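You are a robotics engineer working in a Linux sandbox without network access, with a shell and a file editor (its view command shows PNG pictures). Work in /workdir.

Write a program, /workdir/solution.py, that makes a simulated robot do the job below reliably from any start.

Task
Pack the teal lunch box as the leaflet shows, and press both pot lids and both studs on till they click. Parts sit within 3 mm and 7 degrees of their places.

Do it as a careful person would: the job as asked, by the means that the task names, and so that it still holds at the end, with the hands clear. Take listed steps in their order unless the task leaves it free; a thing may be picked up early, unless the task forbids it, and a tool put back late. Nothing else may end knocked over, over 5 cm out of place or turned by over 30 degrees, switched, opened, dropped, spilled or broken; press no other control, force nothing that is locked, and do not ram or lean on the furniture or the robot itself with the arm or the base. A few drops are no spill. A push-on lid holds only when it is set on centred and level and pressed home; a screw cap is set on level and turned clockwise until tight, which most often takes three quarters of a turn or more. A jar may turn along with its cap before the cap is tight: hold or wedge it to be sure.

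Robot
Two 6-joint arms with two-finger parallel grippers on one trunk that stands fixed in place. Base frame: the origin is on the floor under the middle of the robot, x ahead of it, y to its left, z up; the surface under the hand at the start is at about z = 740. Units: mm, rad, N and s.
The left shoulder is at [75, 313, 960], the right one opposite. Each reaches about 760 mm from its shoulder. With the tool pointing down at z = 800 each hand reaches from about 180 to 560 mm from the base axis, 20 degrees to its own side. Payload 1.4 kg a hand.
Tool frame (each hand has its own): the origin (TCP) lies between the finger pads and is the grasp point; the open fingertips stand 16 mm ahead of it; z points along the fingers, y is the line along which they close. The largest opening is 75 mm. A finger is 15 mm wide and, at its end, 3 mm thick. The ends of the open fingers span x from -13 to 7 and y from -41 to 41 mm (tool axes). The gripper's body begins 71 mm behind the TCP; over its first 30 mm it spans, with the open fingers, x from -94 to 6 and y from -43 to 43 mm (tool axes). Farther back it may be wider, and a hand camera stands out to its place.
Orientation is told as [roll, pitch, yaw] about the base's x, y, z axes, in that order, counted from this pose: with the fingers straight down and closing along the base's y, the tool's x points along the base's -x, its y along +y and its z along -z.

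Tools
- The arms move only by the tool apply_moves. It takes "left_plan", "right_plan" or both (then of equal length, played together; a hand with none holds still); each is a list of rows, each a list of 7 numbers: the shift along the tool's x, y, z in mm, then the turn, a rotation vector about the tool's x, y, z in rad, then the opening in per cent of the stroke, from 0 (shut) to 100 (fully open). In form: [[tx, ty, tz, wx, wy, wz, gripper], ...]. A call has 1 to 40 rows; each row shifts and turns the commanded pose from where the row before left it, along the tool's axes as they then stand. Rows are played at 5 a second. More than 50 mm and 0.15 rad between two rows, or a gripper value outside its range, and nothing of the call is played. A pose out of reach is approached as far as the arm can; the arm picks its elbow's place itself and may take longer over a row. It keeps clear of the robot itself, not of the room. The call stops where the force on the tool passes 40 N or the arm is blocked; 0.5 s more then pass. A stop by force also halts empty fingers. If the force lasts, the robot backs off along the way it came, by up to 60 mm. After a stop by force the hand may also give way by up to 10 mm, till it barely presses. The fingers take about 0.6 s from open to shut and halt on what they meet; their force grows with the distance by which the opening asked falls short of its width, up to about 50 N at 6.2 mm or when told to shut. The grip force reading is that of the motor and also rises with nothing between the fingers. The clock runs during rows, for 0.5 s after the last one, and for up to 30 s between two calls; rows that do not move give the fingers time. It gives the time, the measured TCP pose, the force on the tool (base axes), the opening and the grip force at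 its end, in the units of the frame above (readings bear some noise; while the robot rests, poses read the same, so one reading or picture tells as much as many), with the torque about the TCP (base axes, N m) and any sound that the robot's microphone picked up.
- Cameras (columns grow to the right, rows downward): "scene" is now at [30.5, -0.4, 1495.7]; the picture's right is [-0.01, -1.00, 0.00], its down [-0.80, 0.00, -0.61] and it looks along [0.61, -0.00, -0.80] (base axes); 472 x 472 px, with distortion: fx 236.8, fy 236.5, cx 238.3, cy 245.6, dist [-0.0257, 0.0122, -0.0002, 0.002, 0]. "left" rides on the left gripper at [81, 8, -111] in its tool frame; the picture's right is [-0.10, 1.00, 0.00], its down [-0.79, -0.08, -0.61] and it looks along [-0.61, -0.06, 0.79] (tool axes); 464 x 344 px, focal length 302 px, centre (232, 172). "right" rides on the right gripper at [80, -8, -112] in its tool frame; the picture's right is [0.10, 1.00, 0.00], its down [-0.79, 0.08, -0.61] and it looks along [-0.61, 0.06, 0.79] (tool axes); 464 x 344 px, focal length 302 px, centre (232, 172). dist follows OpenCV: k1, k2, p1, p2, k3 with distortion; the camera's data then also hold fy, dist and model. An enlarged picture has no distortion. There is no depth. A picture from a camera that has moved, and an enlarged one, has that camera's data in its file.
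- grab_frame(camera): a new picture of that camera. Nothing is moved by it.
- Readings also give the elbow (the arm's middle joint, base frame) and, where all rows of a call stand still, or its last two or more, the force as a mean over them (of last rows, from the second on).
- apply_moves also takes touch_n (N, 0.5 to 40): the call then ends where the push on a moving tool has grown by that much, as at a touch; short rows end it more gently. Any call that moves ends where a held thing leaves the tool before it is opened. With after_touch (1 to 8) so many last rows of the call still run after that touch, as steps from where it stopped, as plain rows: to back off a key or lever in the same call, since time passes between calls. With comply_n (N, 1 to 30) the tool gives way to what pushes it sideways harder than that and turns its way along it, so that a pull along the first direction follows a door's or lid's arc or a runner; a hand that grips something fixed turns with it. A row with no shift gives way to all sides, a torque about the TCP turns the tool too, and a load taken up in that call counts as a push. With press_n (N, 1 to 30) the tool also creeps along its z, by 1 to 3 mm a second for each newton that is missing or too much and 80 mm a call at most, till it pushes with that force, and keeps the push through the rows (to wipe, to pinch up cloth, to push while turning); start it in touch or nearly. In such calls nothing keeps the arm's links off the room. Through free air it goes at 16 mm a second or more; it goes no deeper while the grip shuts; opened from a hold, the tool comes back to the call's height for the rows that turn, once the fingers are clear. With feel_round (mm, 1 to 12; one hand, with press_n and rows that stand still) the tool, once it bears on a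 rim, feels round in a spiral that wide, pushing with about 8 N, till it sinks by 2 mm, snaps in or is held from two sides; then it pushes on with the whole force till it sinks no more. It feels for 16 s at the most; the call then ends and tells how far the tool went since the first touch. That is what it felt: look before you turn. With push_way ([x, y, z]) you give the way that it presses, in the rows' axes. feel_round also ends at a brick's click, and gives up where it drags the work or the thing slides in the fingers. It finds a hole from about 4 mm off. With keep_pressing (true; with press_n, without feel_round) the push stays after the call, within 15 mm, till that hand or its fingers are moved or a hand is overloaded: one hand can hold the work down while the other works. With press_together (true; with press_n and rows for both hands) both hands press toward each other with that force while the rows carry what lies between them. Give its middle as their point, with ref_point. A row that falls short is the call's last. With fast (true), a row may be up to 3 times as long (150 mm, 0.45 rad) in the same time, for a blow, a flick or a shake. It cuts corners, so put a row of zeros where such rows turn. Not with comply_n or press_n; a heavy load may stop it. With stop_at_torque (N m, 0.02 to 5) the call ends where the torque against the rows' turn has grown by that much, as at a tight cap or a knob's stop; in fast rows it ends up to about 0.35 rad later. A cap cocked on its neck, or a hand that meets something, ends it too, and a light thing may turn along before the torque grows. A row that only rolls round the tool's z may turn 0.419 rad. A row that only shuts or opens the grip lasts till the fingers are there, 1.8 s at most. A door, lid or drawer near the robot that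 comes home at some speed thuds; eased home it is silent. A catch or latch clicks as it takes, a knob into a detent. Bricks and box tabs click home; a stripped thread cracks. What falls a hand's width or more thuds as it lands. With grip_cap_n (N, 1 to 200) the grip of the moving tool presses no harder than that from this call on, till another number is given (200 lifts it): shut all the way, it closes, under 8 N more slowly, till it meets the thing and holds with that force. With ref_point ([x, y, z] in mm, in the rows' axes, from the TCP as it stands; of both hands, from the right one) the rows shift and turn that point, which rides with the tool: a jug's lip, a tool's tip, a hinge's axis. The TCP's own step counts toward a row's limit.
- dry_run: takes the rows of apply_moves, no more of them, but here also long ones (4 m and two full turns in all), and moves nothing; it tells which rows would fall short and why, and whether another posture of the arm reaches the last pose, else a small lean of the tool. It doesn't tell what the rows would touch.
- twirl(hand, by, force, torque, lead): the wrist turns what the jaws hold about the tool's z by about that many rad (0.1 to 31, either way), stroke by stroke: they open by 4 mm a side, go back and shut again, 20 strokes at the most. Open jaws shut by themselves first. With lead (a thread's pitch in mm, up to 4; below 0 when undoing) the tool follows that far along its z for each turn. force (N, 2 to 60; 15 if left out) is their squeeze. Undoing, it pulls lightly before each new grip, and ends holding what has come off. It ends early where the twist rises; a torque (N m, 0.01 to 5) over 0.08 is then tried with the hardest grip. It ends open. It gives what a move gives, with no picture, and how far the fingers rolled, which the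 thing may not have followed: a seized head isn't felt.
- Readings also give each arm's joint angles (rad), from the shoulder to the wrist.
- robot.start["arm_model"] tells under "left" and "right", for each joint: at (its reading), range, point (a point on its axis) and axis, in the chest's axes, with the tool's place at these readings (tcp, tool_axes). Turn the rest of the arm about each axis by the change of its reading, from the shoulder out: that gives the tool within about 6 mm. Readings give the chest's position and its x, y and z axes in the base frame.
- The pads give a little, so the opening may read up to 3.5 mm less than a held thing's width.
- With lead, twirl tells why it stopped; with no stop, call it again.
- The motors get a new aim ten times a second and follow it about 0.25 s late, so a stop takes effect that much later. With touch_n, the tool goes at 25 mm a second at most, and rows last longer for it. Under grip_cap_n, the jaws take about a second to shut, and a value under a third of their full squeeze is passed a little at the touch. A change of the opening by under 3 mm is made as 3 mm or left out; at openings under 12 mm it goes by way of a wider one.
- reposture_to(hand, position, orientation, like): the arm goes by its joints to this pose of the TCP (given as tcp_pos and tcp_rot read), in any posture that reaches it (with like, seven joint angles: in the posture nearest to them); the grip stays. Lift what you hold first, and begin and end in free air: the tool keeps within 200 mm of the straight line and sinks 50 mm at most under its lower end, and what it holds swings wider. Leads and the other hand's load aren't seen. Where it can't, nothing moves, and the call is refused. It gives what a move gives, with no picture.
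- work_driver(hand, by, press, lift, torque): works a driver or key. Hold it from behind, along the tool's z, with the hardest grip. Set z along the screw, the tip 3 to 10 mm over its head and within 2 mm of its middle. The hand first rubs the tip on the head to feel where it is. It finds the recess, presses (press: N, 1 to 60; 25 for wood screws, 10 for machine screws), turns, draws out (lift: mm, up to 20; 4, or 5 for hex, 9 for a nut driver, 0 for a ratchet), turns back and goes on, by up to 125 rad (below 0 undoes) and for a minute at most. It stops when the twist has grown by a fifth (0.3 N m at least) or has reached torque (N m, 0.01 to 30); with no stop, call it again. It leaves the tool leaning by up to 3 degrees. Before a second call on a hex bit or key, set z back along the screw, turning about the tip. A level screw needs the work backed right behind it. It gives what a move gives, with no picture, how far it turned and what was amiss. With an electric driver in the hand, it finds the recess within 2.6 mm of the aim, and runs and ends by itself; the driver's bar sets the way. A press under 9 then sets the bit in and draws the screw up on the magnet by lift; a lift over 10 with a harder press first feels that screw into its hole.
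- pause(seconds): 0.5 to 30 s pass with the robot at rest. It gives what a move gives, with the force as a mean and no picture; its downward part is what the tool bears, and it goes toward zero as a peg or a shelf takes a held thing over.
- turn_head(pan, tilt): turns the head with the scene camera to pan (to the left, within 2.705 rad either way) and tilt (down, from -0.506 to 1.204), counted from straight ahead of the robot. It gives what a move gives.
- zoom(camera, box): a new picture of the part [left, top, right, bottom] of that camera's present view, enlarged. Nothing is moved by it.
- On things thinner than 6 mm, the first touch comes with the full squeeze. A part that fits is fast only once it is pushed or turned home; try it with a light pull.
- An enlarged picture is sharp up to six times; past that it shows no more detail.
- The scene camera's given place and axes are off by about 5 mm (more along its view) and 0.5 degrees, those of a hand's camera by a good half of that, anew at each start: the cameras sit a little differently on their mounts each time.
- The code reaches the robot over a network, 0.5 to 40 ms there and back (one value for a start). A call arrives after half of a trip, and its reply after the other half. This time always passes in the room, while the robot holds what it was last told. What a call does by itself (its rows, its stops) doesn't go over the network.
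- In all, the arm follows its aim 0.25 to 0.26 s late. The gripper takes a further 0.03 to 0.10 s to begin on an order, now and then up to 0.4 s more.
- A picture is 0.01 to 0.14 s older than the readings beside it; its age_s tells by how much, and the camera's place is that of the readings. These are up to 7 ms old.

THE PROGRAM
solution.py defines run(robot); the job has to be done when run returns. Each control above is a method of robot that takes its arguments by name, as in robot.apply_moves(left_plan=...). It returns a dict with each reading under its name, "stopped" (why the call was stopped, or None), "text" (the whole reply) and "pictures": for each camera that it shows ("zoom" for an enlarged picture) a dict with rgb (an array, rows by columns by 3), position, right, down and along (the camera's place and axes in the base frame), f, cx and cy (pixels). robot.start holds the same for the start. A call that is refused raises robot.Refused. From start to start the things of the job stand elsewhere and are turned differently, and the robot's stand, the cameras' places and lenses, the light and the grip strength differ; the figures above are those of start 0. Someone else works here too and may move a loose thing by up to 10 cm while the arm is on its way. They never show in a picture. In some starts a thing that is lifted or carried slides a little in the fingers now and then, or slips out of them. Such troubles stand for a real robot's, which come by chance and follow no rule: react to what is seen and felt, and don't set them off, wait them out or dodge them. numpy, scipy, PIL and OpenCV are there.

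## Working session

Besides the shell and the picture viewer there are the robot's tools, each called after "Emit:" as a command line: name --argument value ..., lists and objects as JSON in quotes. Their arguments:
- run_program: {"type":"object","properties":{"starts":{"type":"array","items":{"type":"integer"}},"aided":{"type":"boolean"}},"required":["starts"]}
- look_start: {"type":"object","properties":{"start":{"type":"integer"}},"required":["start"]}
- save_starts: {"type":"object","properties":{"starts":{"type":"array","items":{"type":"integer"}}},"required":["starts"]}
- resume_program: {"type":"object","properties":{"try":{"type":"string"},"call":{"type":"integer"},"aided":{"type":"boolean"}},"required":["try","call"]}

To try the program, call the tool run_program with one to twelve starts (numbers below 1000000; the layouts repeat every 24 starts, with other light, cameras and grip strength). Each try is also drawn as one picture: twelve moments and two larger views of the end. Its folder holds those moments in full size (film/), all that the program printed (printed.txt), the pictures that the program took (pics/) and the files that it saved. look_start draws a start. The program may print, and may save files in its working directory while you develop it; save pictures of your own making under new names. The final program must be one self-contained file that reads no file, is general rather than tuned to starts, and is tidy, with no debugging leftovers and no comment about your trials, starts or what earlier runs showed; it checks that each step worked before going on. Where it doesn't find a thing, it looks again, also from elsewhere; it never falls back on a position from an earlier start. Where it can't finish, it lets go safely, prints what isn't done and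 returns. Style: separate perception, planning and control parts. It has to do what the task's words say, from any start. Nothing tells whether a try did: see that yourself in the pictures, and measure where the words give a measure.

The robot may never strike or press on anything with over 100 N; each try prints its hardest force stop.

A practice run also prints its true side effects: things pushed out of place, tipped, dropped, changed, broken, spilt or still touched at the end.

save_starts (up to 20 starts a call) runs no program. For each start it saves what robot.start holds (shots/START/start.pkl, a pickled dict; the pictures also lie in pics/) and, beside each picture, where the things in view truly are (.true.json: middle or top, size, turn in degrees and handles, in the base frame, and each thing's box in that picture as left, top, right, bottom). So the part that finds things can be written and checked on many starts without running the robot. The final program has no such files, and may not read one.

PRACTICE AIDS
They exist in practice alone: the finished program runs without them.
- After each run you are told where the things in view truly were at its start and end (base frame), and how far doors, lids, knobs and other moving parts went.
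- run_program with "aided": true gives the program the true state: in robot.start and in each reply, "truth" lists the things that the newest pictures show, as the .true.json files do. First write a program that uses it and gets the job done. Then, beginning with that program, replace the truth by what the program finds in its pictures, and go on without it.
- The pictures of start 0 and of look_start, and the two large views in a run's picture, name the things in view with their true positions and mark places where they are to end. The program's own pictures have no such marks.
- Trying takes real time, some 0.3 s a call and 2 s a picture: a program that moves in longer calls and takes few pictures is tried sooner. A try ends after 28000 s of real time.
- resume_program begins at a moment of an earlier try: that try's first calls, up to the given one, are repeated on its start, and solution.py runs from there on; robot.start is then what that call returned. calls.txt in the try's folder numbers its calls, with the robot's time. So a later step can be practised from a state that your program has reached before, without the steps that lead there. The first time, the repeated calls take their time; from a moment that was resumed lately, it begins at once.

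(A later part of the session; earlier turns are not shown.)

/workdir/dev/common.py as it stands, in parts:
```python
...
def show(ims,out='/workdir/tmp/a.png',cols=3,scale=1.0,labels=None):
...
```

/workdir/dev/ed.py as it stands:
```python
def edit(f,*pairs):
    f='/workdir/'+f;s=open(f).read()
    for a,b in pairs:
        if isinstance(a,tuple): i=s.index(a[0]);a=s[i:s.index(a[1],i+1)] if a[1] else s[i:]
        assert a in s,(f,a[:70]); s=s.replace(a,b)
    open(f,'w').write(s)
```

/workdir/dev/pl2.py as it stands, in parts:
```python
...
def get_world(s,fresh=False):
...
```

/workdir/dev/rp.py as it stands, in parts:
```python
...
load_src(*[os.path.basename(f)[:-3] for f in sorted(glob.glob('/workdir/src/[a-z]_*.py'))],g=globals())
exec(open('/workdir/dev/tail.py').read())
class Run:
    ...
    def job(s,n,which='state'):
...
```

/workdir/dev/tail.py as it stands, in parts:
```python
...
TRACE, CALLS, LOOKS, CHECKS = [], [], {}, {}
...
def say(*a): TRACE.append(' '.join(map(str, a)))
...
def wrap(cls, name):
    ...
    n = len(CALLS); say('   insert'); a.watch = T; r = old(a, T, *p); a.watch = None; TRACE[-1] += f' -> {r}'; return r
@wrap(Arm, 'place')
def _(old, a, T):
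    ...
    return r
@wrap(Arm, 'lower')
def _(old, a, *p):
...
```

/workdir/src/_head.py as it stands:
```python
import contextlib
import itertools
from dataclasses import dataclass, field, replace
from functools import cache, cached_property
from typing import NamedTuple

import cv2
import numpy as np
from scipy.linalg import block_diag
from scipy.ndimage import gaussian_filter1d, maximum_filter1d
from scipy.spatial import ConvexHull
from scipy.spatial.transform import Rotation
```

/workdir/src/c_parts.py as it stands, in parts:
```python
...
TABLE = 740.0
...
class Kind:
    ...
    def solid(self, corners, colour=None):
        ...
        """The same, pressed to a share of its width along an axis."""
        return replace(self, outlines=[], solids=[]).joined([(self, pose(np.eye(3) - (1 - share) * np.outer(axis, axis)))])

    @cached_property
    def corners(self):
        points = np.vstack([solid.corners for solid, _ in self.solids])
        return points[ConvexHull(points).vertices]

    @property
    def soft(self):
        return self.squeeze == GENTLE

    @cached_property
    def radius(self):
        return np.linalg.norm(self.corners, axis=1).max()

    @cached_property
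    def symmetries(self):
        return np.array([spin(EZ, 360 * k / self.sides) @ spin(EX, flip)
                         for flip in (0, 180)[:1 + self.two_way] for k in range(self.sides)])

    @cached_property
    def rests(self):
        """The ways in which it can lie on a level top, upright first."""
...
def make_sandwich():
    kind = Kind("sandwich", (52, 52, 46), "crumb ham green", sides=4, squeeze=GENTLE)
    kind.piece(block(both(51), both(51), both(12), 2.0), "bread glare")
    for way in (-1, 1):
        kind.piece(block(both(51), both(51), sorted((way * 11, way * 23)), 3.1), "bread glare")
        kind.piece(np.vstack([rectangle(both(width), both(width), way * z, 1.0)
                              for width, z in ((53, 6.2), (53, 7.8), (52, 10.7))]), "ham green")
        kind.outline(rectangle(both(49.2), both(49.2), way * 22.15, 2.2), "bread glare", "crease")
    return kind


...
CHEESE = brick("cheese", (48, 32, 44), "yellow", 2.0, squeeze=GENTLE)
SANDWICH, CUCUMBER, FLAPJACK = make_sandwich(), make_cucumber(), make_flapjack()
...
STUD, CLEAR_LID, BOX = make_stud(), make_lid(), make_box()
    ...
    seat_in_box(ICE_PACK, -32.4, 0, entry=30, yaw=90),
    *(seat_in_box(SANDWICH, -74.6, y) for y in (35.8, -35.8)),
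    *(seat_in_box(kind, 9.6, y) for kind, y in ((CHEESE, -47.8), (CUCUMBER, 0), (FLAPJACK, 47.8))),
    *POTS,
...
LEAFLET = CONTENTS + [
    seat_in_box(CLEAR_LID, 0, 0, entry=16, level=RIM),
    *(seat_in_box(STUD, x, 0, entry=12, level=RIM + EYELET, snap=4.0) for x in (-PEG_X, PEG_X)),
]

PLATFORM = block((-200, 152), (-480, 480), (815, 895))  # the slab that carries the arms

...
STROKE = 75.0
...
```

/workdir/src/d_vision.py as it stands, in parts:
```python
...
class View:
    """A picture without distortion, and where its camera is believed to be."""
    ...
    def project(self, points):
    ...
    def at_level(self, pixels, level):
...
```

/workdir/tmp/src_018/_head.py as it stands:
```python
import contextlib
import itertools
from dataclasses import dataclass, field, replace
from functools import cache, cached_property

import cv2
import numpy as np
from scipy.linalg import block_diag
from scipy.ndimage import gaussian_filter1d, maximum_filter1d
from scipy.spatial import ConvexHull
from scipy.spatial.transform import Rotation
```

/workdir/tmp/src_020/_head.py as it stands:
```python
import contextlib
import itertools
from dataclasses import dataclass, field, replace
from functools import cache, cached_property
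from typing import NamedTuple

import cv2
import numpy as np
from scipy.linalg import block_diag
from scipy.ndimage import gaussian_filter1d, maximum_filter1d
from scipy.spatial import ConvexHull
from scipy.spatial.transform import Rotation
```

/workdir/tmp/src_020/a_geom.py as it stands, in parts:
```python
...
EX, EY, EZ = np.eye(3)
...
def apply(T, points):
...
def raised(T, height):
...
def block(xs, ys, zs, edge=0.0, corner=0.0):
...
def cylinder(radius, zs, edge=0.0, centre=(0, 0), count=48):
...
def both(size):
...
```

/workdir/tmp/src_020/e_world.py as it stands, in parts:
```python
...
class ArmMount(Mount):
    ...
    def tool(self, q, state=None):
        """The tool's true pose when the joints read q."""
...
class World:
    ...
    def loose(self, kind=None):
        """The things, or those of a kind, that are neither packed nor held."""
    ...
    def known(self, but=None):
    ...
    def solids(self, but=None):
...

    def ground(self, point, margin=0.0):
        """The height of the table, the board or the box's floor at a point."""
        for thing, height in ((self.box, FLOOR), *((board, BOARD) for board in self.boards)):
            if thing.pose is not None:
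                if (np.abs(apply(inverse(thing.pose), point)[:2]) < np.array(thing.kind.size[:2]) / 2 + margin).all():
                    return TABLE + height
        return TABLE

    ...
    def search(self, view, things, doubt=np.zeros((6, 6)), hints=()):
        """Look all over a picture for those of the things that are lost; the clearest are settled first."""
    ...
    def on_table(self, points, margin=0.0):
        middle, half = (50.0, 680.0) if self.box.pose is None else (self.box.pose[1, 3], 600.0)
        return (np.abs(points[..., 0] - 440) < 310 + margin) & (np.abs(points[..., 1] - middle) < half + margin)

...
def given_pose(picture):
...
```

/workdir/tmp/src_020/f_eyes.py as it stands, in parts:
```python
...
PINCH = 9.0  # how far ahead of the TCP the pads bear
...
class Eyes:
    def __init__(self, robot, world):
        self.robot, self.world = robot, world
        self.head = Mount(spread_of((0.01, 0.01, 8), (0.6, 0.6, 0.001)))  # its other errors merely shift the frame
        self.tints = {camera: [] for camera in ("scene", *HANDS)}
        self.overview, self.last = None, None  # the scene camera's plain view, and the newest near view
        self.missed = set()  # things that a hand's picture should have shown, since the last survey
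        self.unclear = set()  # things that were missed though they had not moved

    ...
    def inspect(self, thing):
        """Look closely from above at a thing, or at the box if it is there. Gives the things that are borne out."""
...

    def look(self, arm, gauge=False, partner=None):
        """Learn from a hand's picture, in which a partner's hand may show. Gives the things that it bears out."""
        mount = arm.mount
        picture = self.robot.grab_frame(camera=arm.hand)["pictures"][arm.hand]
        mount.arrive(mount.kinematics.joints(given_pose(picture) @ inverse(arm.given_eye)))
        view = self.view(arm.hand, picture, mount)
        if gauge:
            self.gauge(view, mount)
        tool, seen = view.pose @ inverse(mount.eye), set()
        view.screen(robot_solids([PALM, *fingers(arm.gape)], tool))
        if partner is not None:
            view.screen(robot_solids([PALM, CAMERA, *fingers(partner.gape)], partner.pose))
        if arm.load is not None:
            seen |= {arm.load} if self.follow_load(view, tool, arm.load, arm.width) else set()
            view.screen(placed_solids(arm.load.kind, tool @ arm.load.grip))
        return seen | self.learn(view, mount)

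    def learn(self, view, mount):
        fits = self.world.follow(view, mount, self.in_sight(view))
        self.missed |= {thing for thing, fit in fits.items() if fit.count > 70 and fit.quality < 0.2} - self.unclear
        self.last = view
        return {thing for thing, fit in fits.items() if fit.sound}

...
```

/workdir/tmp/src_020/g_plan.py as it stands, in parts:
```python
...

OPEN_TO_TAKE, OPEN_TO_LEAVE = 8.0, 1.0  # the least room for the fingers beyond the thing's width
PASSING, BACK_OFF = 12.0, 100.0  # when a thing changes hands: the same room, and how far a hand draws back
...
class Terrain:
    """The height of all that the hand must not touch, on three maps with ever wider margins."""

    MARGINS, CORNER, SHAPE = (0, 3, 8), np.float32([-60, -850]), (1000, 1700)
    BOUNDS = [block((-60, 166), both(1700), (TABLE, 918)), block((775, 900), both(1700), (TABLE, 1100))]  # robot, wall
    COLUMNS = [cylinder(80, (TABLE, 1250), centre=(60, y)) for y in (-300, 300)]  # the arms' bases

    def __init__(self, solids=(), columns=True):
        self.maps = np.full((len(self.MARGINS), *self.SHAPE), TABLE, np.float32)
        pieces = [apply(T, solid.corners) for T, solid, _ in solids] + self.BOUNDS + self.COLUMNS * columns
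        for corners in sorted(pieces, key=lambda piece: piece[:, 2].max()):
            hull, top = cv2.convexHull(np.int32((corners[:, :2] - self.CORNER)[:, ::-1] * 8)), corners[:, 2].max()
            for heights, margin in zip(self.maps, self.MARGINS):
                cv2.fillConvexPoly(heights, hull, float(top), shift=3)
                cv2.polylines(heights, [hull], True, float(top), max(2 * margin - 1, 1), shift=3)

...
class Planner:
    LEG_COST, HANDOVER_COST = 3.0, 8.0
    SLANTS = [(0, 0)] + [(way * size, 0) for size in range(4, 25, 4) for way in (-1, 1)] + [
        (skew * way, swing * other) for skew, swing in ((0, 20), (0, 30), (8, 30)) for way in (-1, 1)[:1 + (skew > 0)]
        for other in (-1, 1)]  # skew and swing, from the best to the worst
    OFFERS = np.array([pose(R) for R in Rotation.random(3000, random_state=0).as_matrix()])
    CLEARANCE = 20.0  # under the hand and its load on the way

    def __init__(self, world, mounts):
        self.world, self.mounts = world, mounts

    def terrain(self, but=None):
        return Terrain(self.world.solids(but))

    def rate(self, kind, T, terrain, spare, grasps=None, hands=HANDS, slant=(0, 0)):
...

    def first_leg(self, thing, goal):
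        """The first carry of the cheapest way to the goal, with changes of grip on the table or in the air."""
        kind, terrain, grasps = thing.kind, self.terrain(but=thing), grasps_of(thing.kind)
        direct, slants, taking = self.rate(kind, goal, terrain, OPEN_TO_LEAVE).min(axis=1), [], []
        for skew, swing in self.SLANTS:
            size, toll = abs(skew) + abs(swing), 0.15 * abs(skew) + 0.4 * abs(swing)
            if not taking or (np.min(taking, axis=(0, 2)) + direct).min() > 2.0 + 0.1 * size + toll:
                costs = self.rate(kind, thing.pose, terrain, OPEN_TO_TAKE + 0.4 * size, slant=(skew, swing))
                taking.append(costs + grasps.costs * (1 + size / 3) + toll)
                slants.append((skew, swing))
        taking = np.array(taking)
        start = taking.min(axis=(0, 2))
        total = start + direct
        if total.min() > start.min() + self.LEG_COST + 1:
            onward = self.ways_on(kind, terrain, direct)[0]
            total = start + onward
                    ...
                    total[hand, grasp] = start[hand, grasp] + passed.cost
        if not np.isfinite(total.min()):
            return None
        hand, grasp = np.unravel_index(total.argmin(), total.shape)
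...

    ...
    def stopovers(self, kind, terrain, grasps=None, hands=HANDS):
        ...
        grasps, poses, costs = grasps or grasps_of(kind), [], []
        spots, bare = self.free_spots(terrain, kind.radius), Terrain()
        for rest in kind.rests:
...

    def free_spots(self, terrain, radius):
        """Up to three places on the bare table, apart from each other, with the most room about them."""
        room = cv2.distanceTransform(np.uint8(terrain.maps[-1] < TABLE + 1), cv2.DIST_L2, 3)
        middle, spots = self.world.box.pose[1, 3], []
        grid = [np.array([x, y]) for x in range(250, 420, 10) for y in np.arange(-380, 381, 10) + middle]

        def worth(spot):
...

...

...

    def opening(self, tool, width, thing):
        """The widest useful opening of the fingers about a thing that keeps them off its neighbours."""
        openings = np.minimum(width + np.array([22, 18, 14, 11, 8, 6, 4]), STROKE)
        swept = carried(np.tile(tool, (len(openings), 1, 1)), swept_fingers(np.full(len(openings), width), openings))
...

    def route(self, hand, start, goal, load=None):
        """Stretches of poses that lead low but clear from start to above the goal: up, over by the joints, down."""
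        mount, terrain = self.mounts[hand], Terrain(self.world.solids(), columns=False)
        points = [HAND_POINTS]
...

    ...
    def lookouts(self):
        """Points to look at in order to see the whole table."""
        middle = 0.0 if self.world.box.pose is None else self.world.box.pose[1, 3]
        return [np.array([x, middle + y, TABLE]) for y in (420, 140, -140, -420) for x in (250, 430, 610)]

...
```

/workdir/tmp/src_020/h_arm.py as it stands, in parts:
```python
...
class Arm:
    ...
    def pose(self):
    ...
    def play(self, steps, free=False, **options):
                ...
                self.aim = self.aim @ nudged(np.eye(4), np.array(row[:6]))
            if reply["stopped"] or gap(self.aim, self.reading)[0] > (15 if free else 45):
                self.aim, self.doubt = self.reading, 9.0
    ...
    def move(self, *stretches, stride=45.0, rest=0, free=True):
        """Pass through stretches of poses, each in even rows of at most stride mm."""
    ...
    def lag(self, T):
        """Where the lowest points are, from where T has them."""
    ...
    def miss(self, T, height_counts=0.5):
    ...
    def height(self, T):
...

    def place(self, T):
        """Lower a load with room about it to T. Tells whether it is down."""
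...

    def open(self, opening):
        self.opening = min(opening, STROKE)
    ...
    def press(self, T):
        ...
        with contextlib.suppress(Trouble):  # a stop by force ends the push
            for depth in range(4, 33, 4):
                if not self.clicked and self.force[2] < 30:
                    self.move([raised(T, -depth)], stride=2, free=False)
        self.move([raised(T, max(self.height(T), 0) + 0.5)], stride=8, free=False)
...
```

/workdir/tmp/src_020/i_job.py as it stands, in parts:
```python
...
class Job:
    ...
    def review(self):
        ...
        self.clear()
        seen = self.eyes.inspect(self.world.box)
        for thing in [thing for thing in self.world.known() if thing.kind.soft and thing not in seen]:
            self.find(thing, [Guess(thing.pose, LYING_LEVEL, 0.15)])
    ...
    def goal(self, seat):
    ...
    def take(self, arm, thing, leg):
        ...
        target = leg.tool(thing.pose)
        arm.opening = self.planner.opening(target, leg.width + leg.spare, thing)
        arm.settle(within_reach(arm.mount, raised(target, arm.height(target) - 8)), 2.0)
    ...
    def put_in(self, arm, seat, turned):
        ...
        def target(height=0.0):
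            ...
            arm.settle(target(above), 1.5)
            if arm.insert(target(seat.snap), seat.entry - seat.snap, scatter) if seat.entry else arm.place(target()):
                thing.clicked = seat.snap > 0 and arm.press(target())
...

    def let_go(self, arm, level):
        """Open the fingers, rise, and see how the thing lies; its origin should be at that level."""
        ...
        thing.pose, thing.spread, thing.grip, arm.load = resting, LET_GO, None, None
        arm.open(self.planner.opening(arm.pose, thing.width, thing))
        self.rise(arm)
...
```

```bash
cd /workdir; python3 - <<'E'
exec(open('dev/ed.py').read())
edit('src/c_parts.py',('-74.6, y) for y in (35.8, -35.8)','-74.5, y) for y in (36.8, -36.8)'),('(CHEESE, -47.8)','(CHEESE, -48)'),('(FLAPJACK, 47.8)','(FLAPJACK, 48)'),
('both(49.2), both(49.2), way * 22.15','both(49.4), both(49.4), way * 22.15'),
('''PLATFORM = block(''','''COUNTER = np.array([(x, y, z) for x, y in ((500, -515), (0, -515), (-130, -570), (-215, -730), (-215, -1200), (500, -1200))
                    for z in (TABLE, 915)])  # the kitchen's worktop, from midway between the boards
PLATFORM = block('''))
edit('src/e_world.py',('''    def ground(self''','''    @property
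    def middle(self):
        """The point of the table that lies midway between the boards, as far as that is known."""
        places = [thing.pose[:2, 3] + offset for thing, offset in zip(self.fixtures, ((25, 0), (0, -315), (0, 315)))
                  if thing.pose is not None]
        return np.r_[np.median(places, axis=0) if places else (510, 50), 0]

    def ground(self'''),
('''        middle, half = (50.0, 680.0) if self.box.pose is None else (self.box.pose[1, 3], 600.0)
        return (np.abs(points[..., 0] - 440) < 310 + margin) & (np.abs(points[..., 1] - middle) < half + margin)''',
'''        half = 680 if self.box.pose is None else 600
        return (np.abs(points[..., 0] - 440) < 310 + margin) & (np.abs(points[..., 1] - self.middle[1]) < half + margin)'''))
edit('src/g_plan.py',('''    COLUMNS = [cylinder(80, (TABLE, 1250), centre=(60, y)) for y in (-300, 300)]  # the arms' bases

    def __init__(self, solids=(), columns=True):''','''
    def __init__(self, pieces=()):'''),
('''        pieces = [apply(T, solid.corners) for T, solid, _ in solids] + self.BOUNDS + self.COLUMNS * columns
        for corners in sorted(pieces, key''','''        for corners in sorted([*pieces, *self.BOUNDS], key'''),
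('''    CLEARANCE = 20.0''','''    COLUMNS = [cylinder(80, (TABLE, 1250), centre=(60, y)) for y in (-300, 300)]  # the arms' bases
    CLEARANCE = 20.0'''),
('''    def terrain(self, but=None):
        return Terrain(self.world.solids(but))''','''    def terrain(self, but=None, columns=True):
        pieces = [apply(T, solid.corners) for T, solid, _ in self.world.solids(but)]
        return Terrain([*pieces, COUNTER + self.world.middle, *self.COLUMNS * columns])'''),
('Terrain(self.world.solids(), columns=False)','self.terrain(columns=False)'),
('bare = self.free_spots(terrain, kind.radius), Terrain()','bare = self.free_spots(terrain, kind.radius), Terrain()'),
('''        middle, spots = self.world.box.pose[1, 3], []
        grid = [np.array([x, y]) for x in range(250, 420, 10) for y in np.arange(-380, 381, 10) + middle]
''','''        grid = [np.array([x, y]) for x in range(250, 420, 10) for y in np.arange(-380, 381, 10) + self.world.middle[1]]
        spots = []
'''),
('''        middle = 0.0 if self.world.box.pose is None else self.world.box.pose[1, 3]
        return [np.array([x, middle + y, TABLE])''','''        return [np.array([x, self.world.middle[1] + y, TABLE])'''),
('OPEN_TO_TAKE, OPEN_TO_LEAVE = 8.0, 1.0','OPEN_TO_TAKE, OPEN_TO_RETAKE, OPEN_TO_LEAVE = 8.0, 2.5, 1.0'),
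('def first_leg(self, thing, goal):','def first_leg(self, thing, goal, spare=OPEN_TO_TAKE):'),
('terrain, OPEN_TO_TAKE + 0.4 * size','terrain, spare + 0.4 * size'),
('''        if not np.isfinite(total.min()):
            return None''','''        if not np.isfinite(total.min()):
            return self.first_leg(thing, goal, OPEN_TO_RETAKE) if spare == OPEN_TO_TAKE else None'''),
('''    def opening(self, tool, width, thing):
        """The widest useful opening of the fingers about a thing that keeps them off its neighbours."""
        openings = np.minimum(width + np.array([22, 18, 14, 11, 8, 6, 4]), STROKE)''','''    def opening(self, tool, width, thing, least):
        """The widest useful opening of the fingers about a thing that keeps them off its neighbours."""
        openings = np.minimum(width + np.array([22, 18, 14, 11, 8, 6, 4]).clip(least), STROKE)'''))
edit('src/h_arm.py',(('    def place(self, T):','    def open(self'),''),
('(15 if free else 45)','(15 if free else 70)'),('for depth in range(4, 33, 4):','for depth in (*range(4, 24, 4), *range(26, 60, 6)):'),('self.move([raised(T, -depth)], stride=2, free=False)','self.move([raised(T, -depth)], stride=2 + depth // 24, free=False)'))
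edit('src/f_eyes.py',('''    def look(self, arm, gauge=False, partner=None):
        """Learn from a hand's picture, in which a partner's hand may show. Gives the things that it bears out."""''','''    def look(self, arm, gauge=False, partner=None, grip=True):
        """Learn from a hand's picture, in which a partner's hand may show. Gives the things that it bears out."""'''),
('''            seen |= {arm.load} if self.follow_load''','''            seen |= {arm.load} if grip and self.follow_load'''),
('''        self.last = view
''','''        self.last, self.fits = view, fits
'''),
('''        self.missed = set()  # things that a hand''','''        self.fits = {}  # of the things in that view
        self.missed = set()  # things that a hand'''))
edit('src/i_job.py',('''        seen = self.eyes.inspect(self.world.box)
        for thing in [thing for thing in self.world.known() if thing.kind.soft and thing not in seen]:''','''        self.eyes.inspect(self.world.box)
        for thing in [thing for thing, fit in self.eyes.fits.items() if thing.kind.soft and fit.quality < 0.35]:'''),
('leg.width + leg.spare, thing)','leg.width + leg.spare, thing, least=6)'),('arm.pose, thing.width, thing))','arm.pose, thing.width, thing, least=4))'),
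('if seat.entry else arm.place(target()):','if seat.entry else self.place(arm, target):'),
('''    def let_go(self''','''    def place(self, arm, target):
        """Lower a load with room about it to its target, by sight. Tells whether it is down."""
        arm.move([target(1.5)], stride=8, free=False)
        if arm.height(target()) > 6.5:
            return False
        for tolerance in (0.8, 0.9, 1.0, 1.2, 1.5):
            self.eyes.look(arm, grip=False)
            if arm.miss(target(1.5), 0.2) < tolerance:
                break
            free = arm.height(target()) > 1.0
            arm.move([target(9)], [target(1.5)], stride=8, free=free)  # the joints stick on a short way, but not in a hop
        return True

    def let_go(self'''))
edit('dev/tail.py',(("@wrap(Arm, 'place')","@wrap(Arm, 'lower')"),'''@wrap(Job, 'place')
def _(old, j, a, target):
    say('   place'); i = len(TRACE) - 1; r = old(j, a, target)
    say(f'   -> {r} lag', a.lag(target()).mean(0)); return r
'''))
E
grep -n "box.pose\[1, 3\]" src/* dev/tail.py; python3 build.py; cd dev; export OMP_NUM_THREADS=1; python3 - <<'E'
from rp import *
R=Run('020_start4');j=R.job(256,'check');W=j.world;P=j.planner;seat=LEAFLET[6];t=W.loose(CHEESE)[0]
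l=P.first_leg(t,j.goal(seat));print(l,apply(l.grasp,PINCH*EZ))
for name,n in (('020_start4',409),('020_start2',412)):
    R=Run(name);j=R.job(n,'check');W=j.world;P=j.planner;seat=LEAFLET[13];t=W.loose(CLEAR_LID)[0];l=P.first_leg(t,j.goal(seat));a=j.arms[l.hand]
    print(l.hand,l.cost,l.width,W.middle);r=P.route(a.hand,a.pose,l.tool(t.pose));print(np.array([T[:3,3] for s in r for T in s])[::5].round().T)
E
(python3 pl2.py 0 1 2 3 4 5 > ../tmp/o1.txt &  python3 pl2.py 6 7 8 9 10 11 > ../tmp/o2.txt; wait); cat ../tmp/o1.txt ../tmp/o2.txt
```

```text
dev/tail.py:151:        arm = j.use('left'); T = shift(680, j.world.box.pose[1, 3] + 25, 905) @ spin(EY, -66) @ pose(DOWN); j.travel(arm, T); arm.move([T]); j.robot.grab_frame(camera='left')
2368 lines
Leg(hand='left', grasp=array([[ 0.,  1.,  0.,  0.],
       [ 1.,  0., -0.,  0.],
       [-0.,  0., -1., 26.],
       [ 0.,  0.,  0.,  1.]]), width=np.int64(48), cost=np.float64(3.8456639474124663), direct=np.True_, skew=0, swing=0, offer=None) [ 0.  0. 17.]
right 1.9380767458647994 68.7 [536.7 108.5   0. ]
[[ 192.  225.  267.  310.  353.  394.  433.  469.  499.  525.  544.  556.  561.]
 [-521. -528. -530. -525. -512. -493. -467. -434. -396. -353. -306. -256. -204.]
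 [1019. 1009.  998.  988.  979.  970.  963.  957.  953.  942.  910.  874.  840.]]
right 1.9335325447645022 13.2 [499.6 165.    0. ]
[[ 189.  240.  305.  367.  424.  472.  507.  527.  531.]
 [-519. -519. -505. -475. -430. -372. -302. -224. -159.]
 [1018. 1011. 1002.  991.  981.  970.  960.  950.  840.]]
== 0 1 s: ice pack l6.5 w15 L37s12/0 @L38
== 1 2 s: cheese l6.2 w32 L52> l1.7 w48 L15 @L15
== 2 1 s: ice pack l9.1 w15 L37s24/0 @L38; stud l13.1 w20 L45s16/0> l1.1 w20 L8 @L8
== 3 1 s: 
== 4 3 s: ice pack l8.3 w15 L45s16/0 @L45; cheese l7.4 w44 L30> l3.4 w48 L38 @L52; stud r4.6 w20 L0> l0.9 w20 L0 @L0
== 5 2 s: ice pack NONE at [689. 460. 749.] up[-0.   1.   0.1]; cucumber l4.9 w35 L34> l0.5 w35 L22 @L23; stud r4.6 w20 L0> l0.9 w20 L0 @L0
== 6 3 s: ice pack l8.2 w15 L22s20/0 @L22; cheese l4.4 w48 L15> l1.0 w48 L0 @L0
== 7 1 s: ice pack l7.4 w15 L45s12/0 @L45; stud r14.3 w20 L38s-20/0> l0.9 w20 L0 @L0
== 8 3 s: sandwich l5.5 w52 L38> l1.6 w52 L0 @L0; stud r12.2 w20 L0 >>HAND(L89) l11.6 w20 L73 @L22
== 9 2 s: ice pack l11.0 w50 L23 >>HAND(L50) r10.0 w15 L66 @L30; stud NONE at [ 512. -538.  750.] up[0. 0. 1.]
== 10 1 s: stud r4.6 w20 L0> l0.9 w20 L0 @L0
== 11 1 s: ice pack l6.6 w15 L37s12/0 @L38; cheese r3.6 w48 L37s4/0 @L38; stud r4.6 w20 L0> l0.9 w20 L0 @L0
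```

```bash
cd /workdir/dev; export OMP_NUM_THREADS=1; cat > ctr.py <<'E'
from pl2 import *
ims=[]
for s in (9,2,4,7):
    W=get_world(s);pic=pickle.load(open(f'/workdir/tmp/mosaic{s}.pkl','rb'));v=View(pic['rgb'],pic['f'],np.array([pic['cx'],pic['cy']]),given_pose(pic))
    im=np.ascontiguousarray(np.clip(pic['rgb'],0,255).astype(np.uint8));m=W.middle
    for y,z,c in ((-530,740,(255,0,0)),(-530,900,(0,0,255)),(-530,860,(0,200,255))):
        p=v.project(np.array([(250,m[1]+y,z),(800,m[1]+y,z)]))[0];cv2.line(im,tuple(np.int32(p[0])),tuple(np.int32(p[1])),c,1)
    p=v.project(COUNTER[1::2][:4]+m)[0];cv2.polylines(im,[np.int32(p)],False,(255,0,255),1)
    u=int(v.project(m+(0,-400,740))[0][0]);c=np.zeros((700,450,3),np.uint8);q=im[:700,u:u+450];c[:q.shape[0],:q.shape[1]]=q;ims.append(c);print(im.shape,u,m)
show(ims,cols=4)
E
python3 ctr.py
```

```text
(640, 1672, 3) 1274 [544.84 -34.66   0.  ]
(929, 1731, 3) 1153 [498.12 166.36   0.  ]
(913, 1752, 3) 1218 [532.18 111.89   0.  ]
(879, 1757, 3) 1219 [529.35 116.89   0.  ]
```

View /workdir/tmp/a.png

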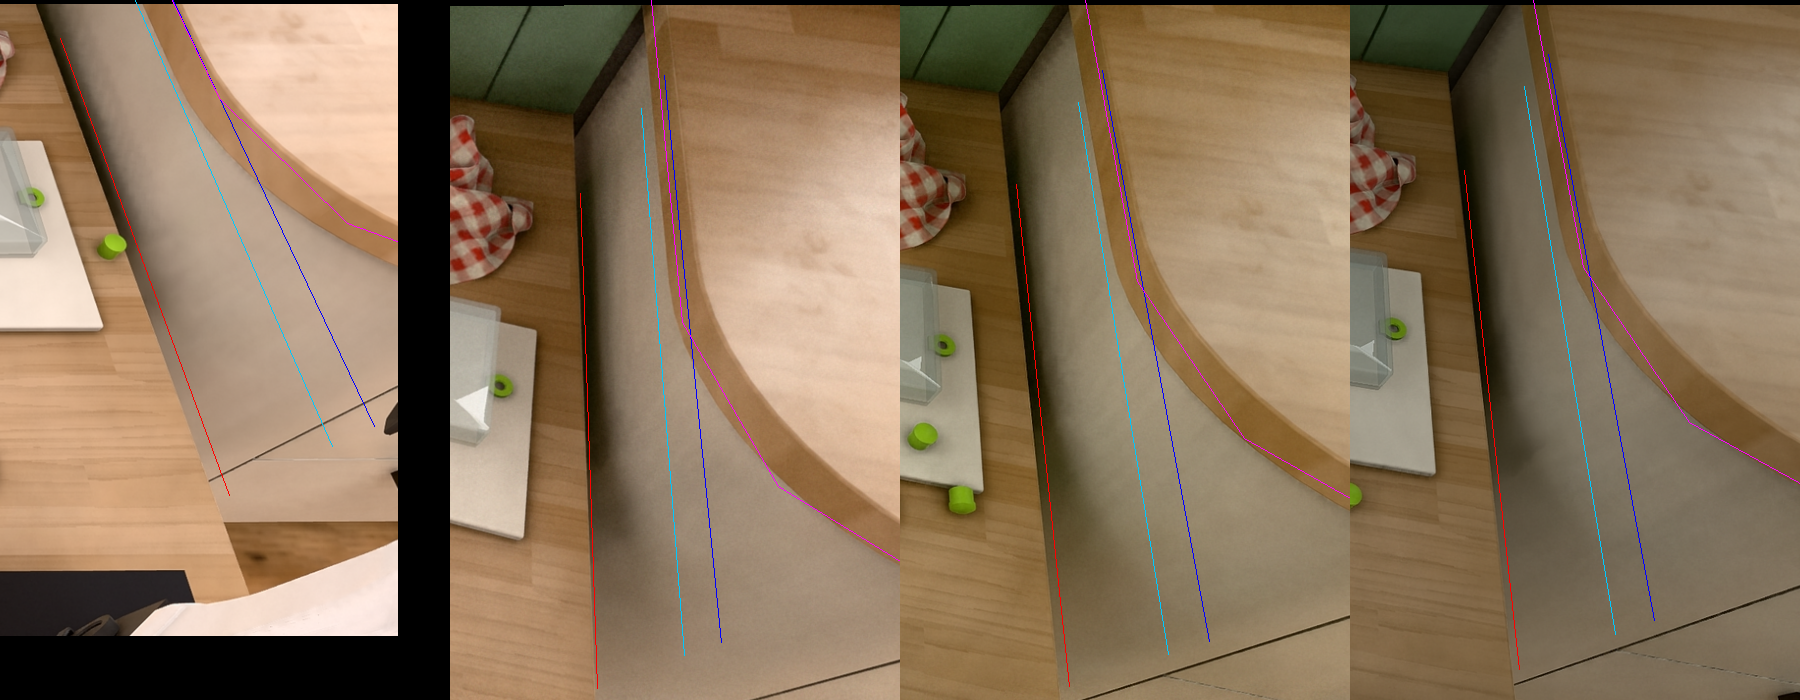

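```bash
cd /workdir/dev; export OMP_NUM_THREADS=1; python3 - <<'E'
from pl2 import *
for s,u0,pts in ((2,1153-450,[(682,150),(700,280),(730,352),(780,428),(850,500),(899,535)]),(9,1274,[(192,20),(228,100),(290,172),(350,215),(397,238)]),(4,1218-900,[(1112,70),(1150,270),(1200,345),(1270,420),(1349,465)])):
    W=get_world(s);pic=pickle.load(open(f'/workdir/tmp/mosaic{s}.pkl','rb'));v=View(pic['rgb'],pic['f'],np.array([pic['cx'],pic['cy']]),given_pose(pic))
    print(s,(v.at_level(np.array(pts)+(u0,0),900)-W.middle)[:,:2].round().tolist())
E
```

```text
2 [[207.0, -538.0], [60.0, -542.0], [-8.0, -559.0], [-70.0, -589.0], [-120.0, -630.0], [-140.0, -660.0]]
9 [[111.0, -538.0], [12.0, -536.0], [-68.0, -560.0], [-112.0, -591.0], [-134.0, -619.0]]
4 [[271.0, -539.0], [27.0, -538.0], [-41.0, -565.0], [-100.0, -604.0], [-127.0, -653.0]]
```

```bash
cd /workdir; python3 - <<'E'
exec(open('dev/ed.py').read())
edit('src/c_parts.py',(('COUNTER = ','PLATFORM = '),'''COUNTER = np.array([(x, y, z) for z in (TABLE, 905) for x, y in (  # the kitchen's worktop, from the table's middle
    (500, -532), (20, -532), (-55, -550), (-112, -585), (-152, -650), (-175, -760), (-175, -1200), (500, -1200))])
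'''))
E
cd dev; export OMP_NUM_THREADS=1; ONLY=14,15 python3 pl2.py 9
```

```text
== 9 0 s: stud l1.1 w20 L0 p[0. 0. 0.] @L0; stud r1.9 w20 L30 p[0. 0. 5.] @L30
```

```bash
cd /workdir
python3 build.py
```

```text
2368 lines
```

Emit:
run_program --starts '[8,9]' --aided true

```text
start 8: the program ran to its end; ended at 626 s after 500 calls; force stops 0; side effects: none; picture: runs/021_start8/film.png
truly, at the start (base frame, mm): teal lunch box middle [462.0, 63.0, 765.0], turned -88.0 degrees; ice pack middle [505.0, 509.0, 775.0], turned -98.0 degrees; divider middle [496.0, 265.0, 775.0], turned -90.0 degrees; divider middle [531.0, 265.0, 775.0], turned -90.0 degrees; divider middle [566.0, 265.0, 775.0], turned -90.0 degrees; ham sandwich middle [186.0, 314.0, 763.0], turned -107.0 degrees; ham sandwich middle [391.0, 433.0, 773.0], turned 174.0 degrees; cheese block middle [323.0, 180.0, 762.0], turned 92.0 degrees; flapjack middle [408.0, 257.0, 771.0], turned -90.0 degrees; cucumber chunk middle [660.0, 329.0, 762.0], turned -10.0 degrees; red pot middle [346.0, 561.0, 761.0], turned -76.0 degrees; yellow pot middle [492.0, 343.0, 771.0], turned -90.0 degrees; clear lunch box lid middle [516.0, -253.0, 778.0], turned -90.0 degrees; red pot lid middle [402.0, -138.0, 756.0], turned -90.0 degrees; yellow pot lid middle [402.0, -218.0, 756.0], turned -90.0 degrees; press stud middle [332.0, -335.0, 750.0], turned -158.0 degrees
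truly, at the end (base frame, mm): teal lunch box middle [462.0, 63.0, 765.0], turned -88.0 degrees; ice pack middle [461.0, 96.0, 769.0], turned -178.0 degrees; divider middle [459.0, 137.0, 769.0], turned -87.0 degrees; divider middle [486.0, 55.0, 769.0], turned -87.0 degrees; divider middle [439.0, 52.0, 769.0], turned -88.0 degrees; ham sandwich middle [423.0, 136.0, 767.0], turned -87.0 degrees; ham sandwich middle [496.0, 138.0, 767.0], turned 92.0 degrees; cheese block middle [415.0, 52.0, 766.0], turned 92.0 degrees; flapjack middle [510.0, 54.0, 765.0], turned -88.0 degrees; cucumber chunk middle [463.0, 54.0, 766.0], turned -9.0 degrees; red pot middle [430.0, -12.0, 765.0], turned 46.0 degrees; yellow pot middle [500.0, -11.0, 765.0], turned -43.0 degrees; clear lunch box lid middle [463.0, 63.0, 802.0], turned -88.0 degrees; red pot lid middle [430.0, -12.0, 783.0], turned 76.0 degrees; yellow pot lid middle [500.0, -11.0, 783.0], turned -43.0 degrees; press stud middle [467.0, -59.0, 788.0], turned -81.0 degrees

start 9: the program ran to its end; ended at 635 s after 520 calls; force stops 0; side effects: none; picture: runs/021_start9/film.png
truly, at the start (base frame, mm): teal lunch box middle [515.0, -38.0, 765.0], turned -90.0 degrees; ice pack middle [430.0, 468.0, 747.0], turned 165.0 degrees; divider middle [564.0, 162.0, 775.0], turned -87.0 degrees; divider middle [599.0, 164.0, 775.0], turned -87.0 degrees; divider middle [634.0, 165.0, 775.0], turned -87.0 degrees; ham sandwich middle [398.0, 237.0, 768.0], turned 102.0 degrees; ham sandwich middle [552.0, 415.0, 773.0], turned 98.0 degrees; cheese block middle [445.0, 361.0, 772.0], turned 88.0 degrees; flapjack middle [476.0, 150.0, 771.0], turned -87.0 degrees; cucumber chunk middle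 [354.0, 358.0, 762.0], turned -22.0 degrees; red pot middle [529.0, 335.0, 771.0], turned -75.0 degrees; yellow pot middle [556.0, 240.0, 771.0], turned -87.0 degrees; clear lunch box lid middle [566.0, -353.0, 778.0], turned -90.0 degrees; red pot lid middle [452.0, -238.0, 756.0], turned -90.0 degrees; yellow pot lid middle [281.0, -341.0, 746.0], turned 123.0 degrees; press stud middle [312.0, -124.0, 750.0], turned -134.0 degrees
truly, at the end (base frame, mm): teal lunch box middle [514.0, -35.0, 765.0], turned -90.0 degrees; ice pack middle [514.0, -3.0, 769.0], turned 0.0 degrees; divider middle [515.0, 39.0, 769.0], turned -90.0 degrees; divider middle [538.0, -45.0, 769.0], turned -90.0 degrees; divider middle [490.0, -44.0, 769.0], turned -90.0 degrees; ham sandwich middle [478.0, 40.0, 767.0], turned 90.0 degrees; ham sandwich middle [551.0, 40.0, 767.0], turned 0.0 degrees; cheese block middle [467.0, -44.0, 766.0], turned 90.0 degrees; flapjack middle [563.0, -45.0, 765.0], turned -90.0 degrees; cucumber chunk middle [514.0, -44.0, 766.0], turned -124.0 degrees; red pot middle [479.0, -109.0, 765.0], turned -166.0 degrees; yellow pot middle [549.0, -110.0, 765.0], turned 153.0 degrees; clear lunch box lid middle [515.0, -35.0, 802.0], turned -90.0 degrees; red pot lid middle [479.0, -109.0, 783.0], turned -116.0 degrees; yellow pot lid middle [549.0, -110.0, 783.0], turned -56.0 degrees; press stud middle [514.0, -157.0, 788.0], turned -157.0 degrees
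```

```bash
cd /workdir; cat > dev/sum.sh <<'E'
#!/bin/bash
# sum.sh RUN... : one line per carry
for r in "$@"; do echo "#### $r"; python3 - $r <<'P'
import sys,re
out=[]
for l in open(f'/workdir/runs/{sys.argv[1]}/trace.txt'):
    l=l.rstrip()
    if l.startswith('=='): out.append('\n'+re.sub(r'^== | t=.*','',l)+':')
    elif l.startswith('  take'): m=re.search(r'(left|right) at (\[.*\]) (w\d+) lean(\d+) skew(\S+) cost(\S+) ?(VIA)?',l);out.append(f" {m[1][0]} {m[3]} L{m[4]}"+('' if m[5]=='0/0' else ' s'+m[5])+(' VIA' if m[7] else ''))
    elif l.startswith('   insert'): out.append(' X'*l.count(' X')+('' if 'True' in l[-6:] else ' insFAIL'))
    elif l.startswith('   press') or 'heard' in l and '>' in l:
        F=re.findall(r'F(-?\d+)',l)
        if 'heard' in l: out.append(f' snapF{F[0]}')
        if l.endswith('False'): out.append(' NOSNAP '+' '.join(F))
    elif l.startswith('  sits'): v=[float(x) for x in re.findall(r'-?\d+\.\d*',l)];out.append(f" {'ok' if 'True' in l else 'OFF'}({v[0]},{v[1]}"+(f',z{v[2]}' if abs(v[2])>.6 else '')+(f',a{max(map(abs,v[3:]))}' if max(map(abs,v[3:]))>1.5 else '')+')')
    elif l.startswith('  inspect') and '|' in l: out.append(' '+l[l.index('|'):])
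    elif re.search('TROUBLE|GIVE|SCOUT|HANDOVER|search|END|^time|thud|Error|lost: \\[.[a-z]',l): out.append(' {'+l.strip()[:150]+'}')
    elif 'held[False' in l: out.append(' heldFalse#'+re.search(r'#(\d+)',l)[1])
    elif 'held[True' in l:
        v=[float(x) for x in re.findall(r'-?\d+\.\d*',re.search(r'held\[True \S+ \[(.*?)\]',l)[1])]
        if max(map(abs,v))>4: out.append(' slid#'+re.search(r'#(\d+)',l)[1]+str(v).replace(' ',''))
print(''.join(out).strip().replace('\n',' ## '))
P
done
E
chmod +x dev/sum.sh; dev/sum.sh 021_start8 021_start9; grep -A12 HANDOVER runs/021_start[89]/trace.txt | cut -c18-250 | grep -v grip_cap
```

```text
#### 021_start8
{search [('lunbox', array([472.,  59., 733.])), ('fooboa', array([491., 373., 734.])), ('lidboa', array([ 490., -258.,  733.]))] cam6.6/0.2 lunbox:85d3} {lost: ['san1'] 18.4s} {search [('san1', array([195., 315., 763.]))]} ## 0 divider @34: l w61 L27 ok(0.7,0.1) ## 1 divider @60: l w61 L12 ok(-0.8,0.3) ## 2 divider @86: l w61 L19 ok(-0.6,0.3) ## 3 ice pack @111: l w15 L15 ok(-0.5,-0.5) ## 4 sandwich @135: l w52 L0 ok(-0.3,0.2) ## 5 sandwich @160: l w52 L38 VIA slid#170[-2.4,0.1,3.5,0.3,-11.3,0.6] ## 5 sandwich @178: r w52 L38 ok(-0.4,1.2) ## 6 cheese @206: l w48 L0 ok(-0.5,0.9) ## 7 cucumber @236: l w35 L38 ok(-0.2,0.7) ## 8 flapjack @268: l w48 L23 ok(0.4,-0.6) ## 9 red pot @292: l w52 L1 ok(-0.6,0.5) ## 10 yellow pot @316: l w52 L22 ok(-0.4,-0.3) ## 11 red pot lid @341: r w58 L0 snapF9 ok(-0.0,-0.6) ## 12 yellow pot lid @368: r w58 L23 snapF11 ok(0.8,0.6) ## review: | fla [ 0.5 -0.7] | cuc [-0.2  0.6] | san0 [-0.3  0.3] | san1 [-0.4  1.3] | che [-0.7  0.9] ## 13 clear lid @394: r w69 L30 X X ok(0.2,0.6) ## 14 stud @424: l w20 L7 snapF17 ok(-0.4,0.0) ## 15 stud @453: l w20 L53 VIA {stopover None HANDOVER w20 cost10.2}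 ## 15 stud @482: snapF13 ok(0.3,0.1) {time 625.7 cpu 89}
#### 021_start9
{search [('lunbox', array([514., -32., 735.])), ('fooboa', array([544., 281., 735.])), ('lidboa', array([ 534., -349.,  730.]))] cam2.6/0.4 lunbox:87d5} ## 0 divider @34: l w61 L14 ok(-0.2,0.4) ## 1 divider @61: l w61 L35 ok(-0.1,0.6) ## 2 divider @87: l w61 L32 ok(-0.1,-0.2) ## 3 ice pack @114: l w50 L23 VIA {stopover [310.  25. 748.] HANDOVER w15 cost10.0} ## 3 ice pack @138: ok(-0.1,0.0) ## 4 sandwich @156: l w52 L23 OFF(-2.4,-1.5,a1.6) ## 4 sandwich @187: l w52 L24 ok(-0.9,0.5,a1.6) ## 5 sandwich @210: l w52 L28 {search [('san0', array([401., 242., 770.]))]} ## 5 sandwich @212: l w52 L19 ok(-0.3,0.1) ## 6 cheese @238: l w48 L23 ok(0.6,0.6) ## 7 cucumber @268: l w35 L30 {search [('cuc', array([516., -41., 766.]))]} ok(-0.5,-0.8) ## 8 flapjack @291: l w48 L37 ok(0.9,1.3) ## 9 red pot @324: l w52 L29 ok(-0.5,-0.2) ## 10 yellow pot @353: l w52 L37 {search [('yelpot', array([560., 247., 771.]))]} ## 10 yellow pot @355: l w52 L37 ok(0.4,-0.5) ## 11 red pot lid @380: r w58 L0 snapF12 ok(0.1,-0.1) ## 12 yellow pot lid @407: r w58 L7 snapF11 ok(0.2,0.5) ## review: | fla [0.8 1.3] | cuc [-0.6 -0.9] | san0 [-0.6  0.2] | san1 [-1.4  0.5] | che [0.5 0.6] ## 13 clear lid @436: r w69 L23 ok(0.3,0.6) ## 14 stud @460: l w20 L0 snapF15 ok(-0.4,0.1) ## 15 stud @488: r w20 L30 snapF15 ok(0.4,0.1) {time 635.3 cpu 71}
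race.txt:  stopover None HANDOVER w20 cost10.2
race.txt-  look#466 l held[True 78 [-0.1 -0.1 -0.3  0.   0.4 -0.1]] cam0.0/0.0 lunbox:43n79 ERR[ 1.1 -1.4  0. ] tilt 15/77
race.txt-  look#470 r cam0.1/0.0 stu1:88d2
race.txt-   settle x3 miss 0.8/2.0
race.txt-  look#474 r cam0.5/0.1 stu1:89d2
race.txt-  look#482 r held[True 74 [-0.7  0.1 -0.3 -0.1 -0.8 -0. ]] cam0.0/0.0  ERR[0.3 0.5 0.1] tilt 15/77
race.txt-== 15 stud @482 t=602.6
race.txt-  look#484 r held[True 91 [ 0.2  0.1  0.2 -0.1 -0.1 -0. ]] cam0.8/0.3 lunbox:56 lidboa:93d23 ERR[-0.2 -0.6 -0.5] tilt 0/0
race.txt-  look#488 r held[True 86 [-0.   0.   0.1 -0.  -0.2 -0. ]] cam0.4/0.1 lunbox:56 lidboa:92 ERR[ 0.4  0.5 -0.5] tilt 0/0
race.txt-   insert 7>7.5(-0.2,-1.0)F1 3>5.3(0.5,-0.6)F1 -1>0.8(0.1,-0.3)F1 -> True
race.txt-   press -4>0.2(-0.1,0.6)F7 -8>-0.5(-0.7,1.2)F10
race.txt-   #495 619.0s {} w 19.4 g 36.4 F [-2.1, -4.1, 13.4]  heard: snap -12>-2.2(-0.8,1.3)F13 0>0.4(0.3,0.8)F-1 -> True

race.txt:  stopover [310.  25. 748.] HANDOVER w15 cost10.0
race.txt-  look#125 l held[True 92 [ 0.1 -0.   0.1 -0.2  0.  -0.2]] cam1.2/0.3 lunbox:77 ERR[-0.7 -0.6  1.8] tilt 39/39
race.txt-  look#128 r cam1.8/0.7 lunbox:78 icepac:81d2
race.txt-  look#130 r cam0.5/0.1 lunbox:81 icepac:76
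race.txt-  look#138 r held[True 86 [-1.3  0.2 -0.7 -0.3 -0.5  0.4]] cam0.5/0.1 lunbox:76 ERR[-2.1  0.7  2. ] tilt 40/39
race.txt-== 3 ice pack @138 t=173.4
race.txt-  look#140 r held[True 91 [ 0.2 -0.3  0.   0.5  0.1 -0.1]] cam1.7/0.4 lunbox:77d2 fooboa:57d2 fla:74d2 lidboa:82 ERR[ 0.7 -0.5 -0. ] tilt 1/2
race.txt-  look#144 r held[True 90 [ 0.1 -0.1  0.   0.2  0.1 -0.1]] cam0.6/0.1 lunbox:77 fooboa:46n69 fla:75 lidboa:73 ERR[ 1.  -0.4 -0.3] tilt 0/1
race.txt-   insert 31>32.2(1.1,0.0)F1 27>27.3(0.5,0.1)F0 23>23.4(0.6,0.6)F0 19>19.5(0.9,0.6)F-0 8>9.1(0.8,0.4)F0 -2>-0.0(1.4,-0.1)F3 -> True
race.txt-  inspect#156 cam0.1/0.0 lunbox:86 icepac:95d2 ERR[1.  0.5 0.1] tilt 0/0
race.txt-  sits True [-0.1  0.  -0.1 -0.2  0.   0.5]
race.txt-== 4 sandwich @156 t=193.2
```

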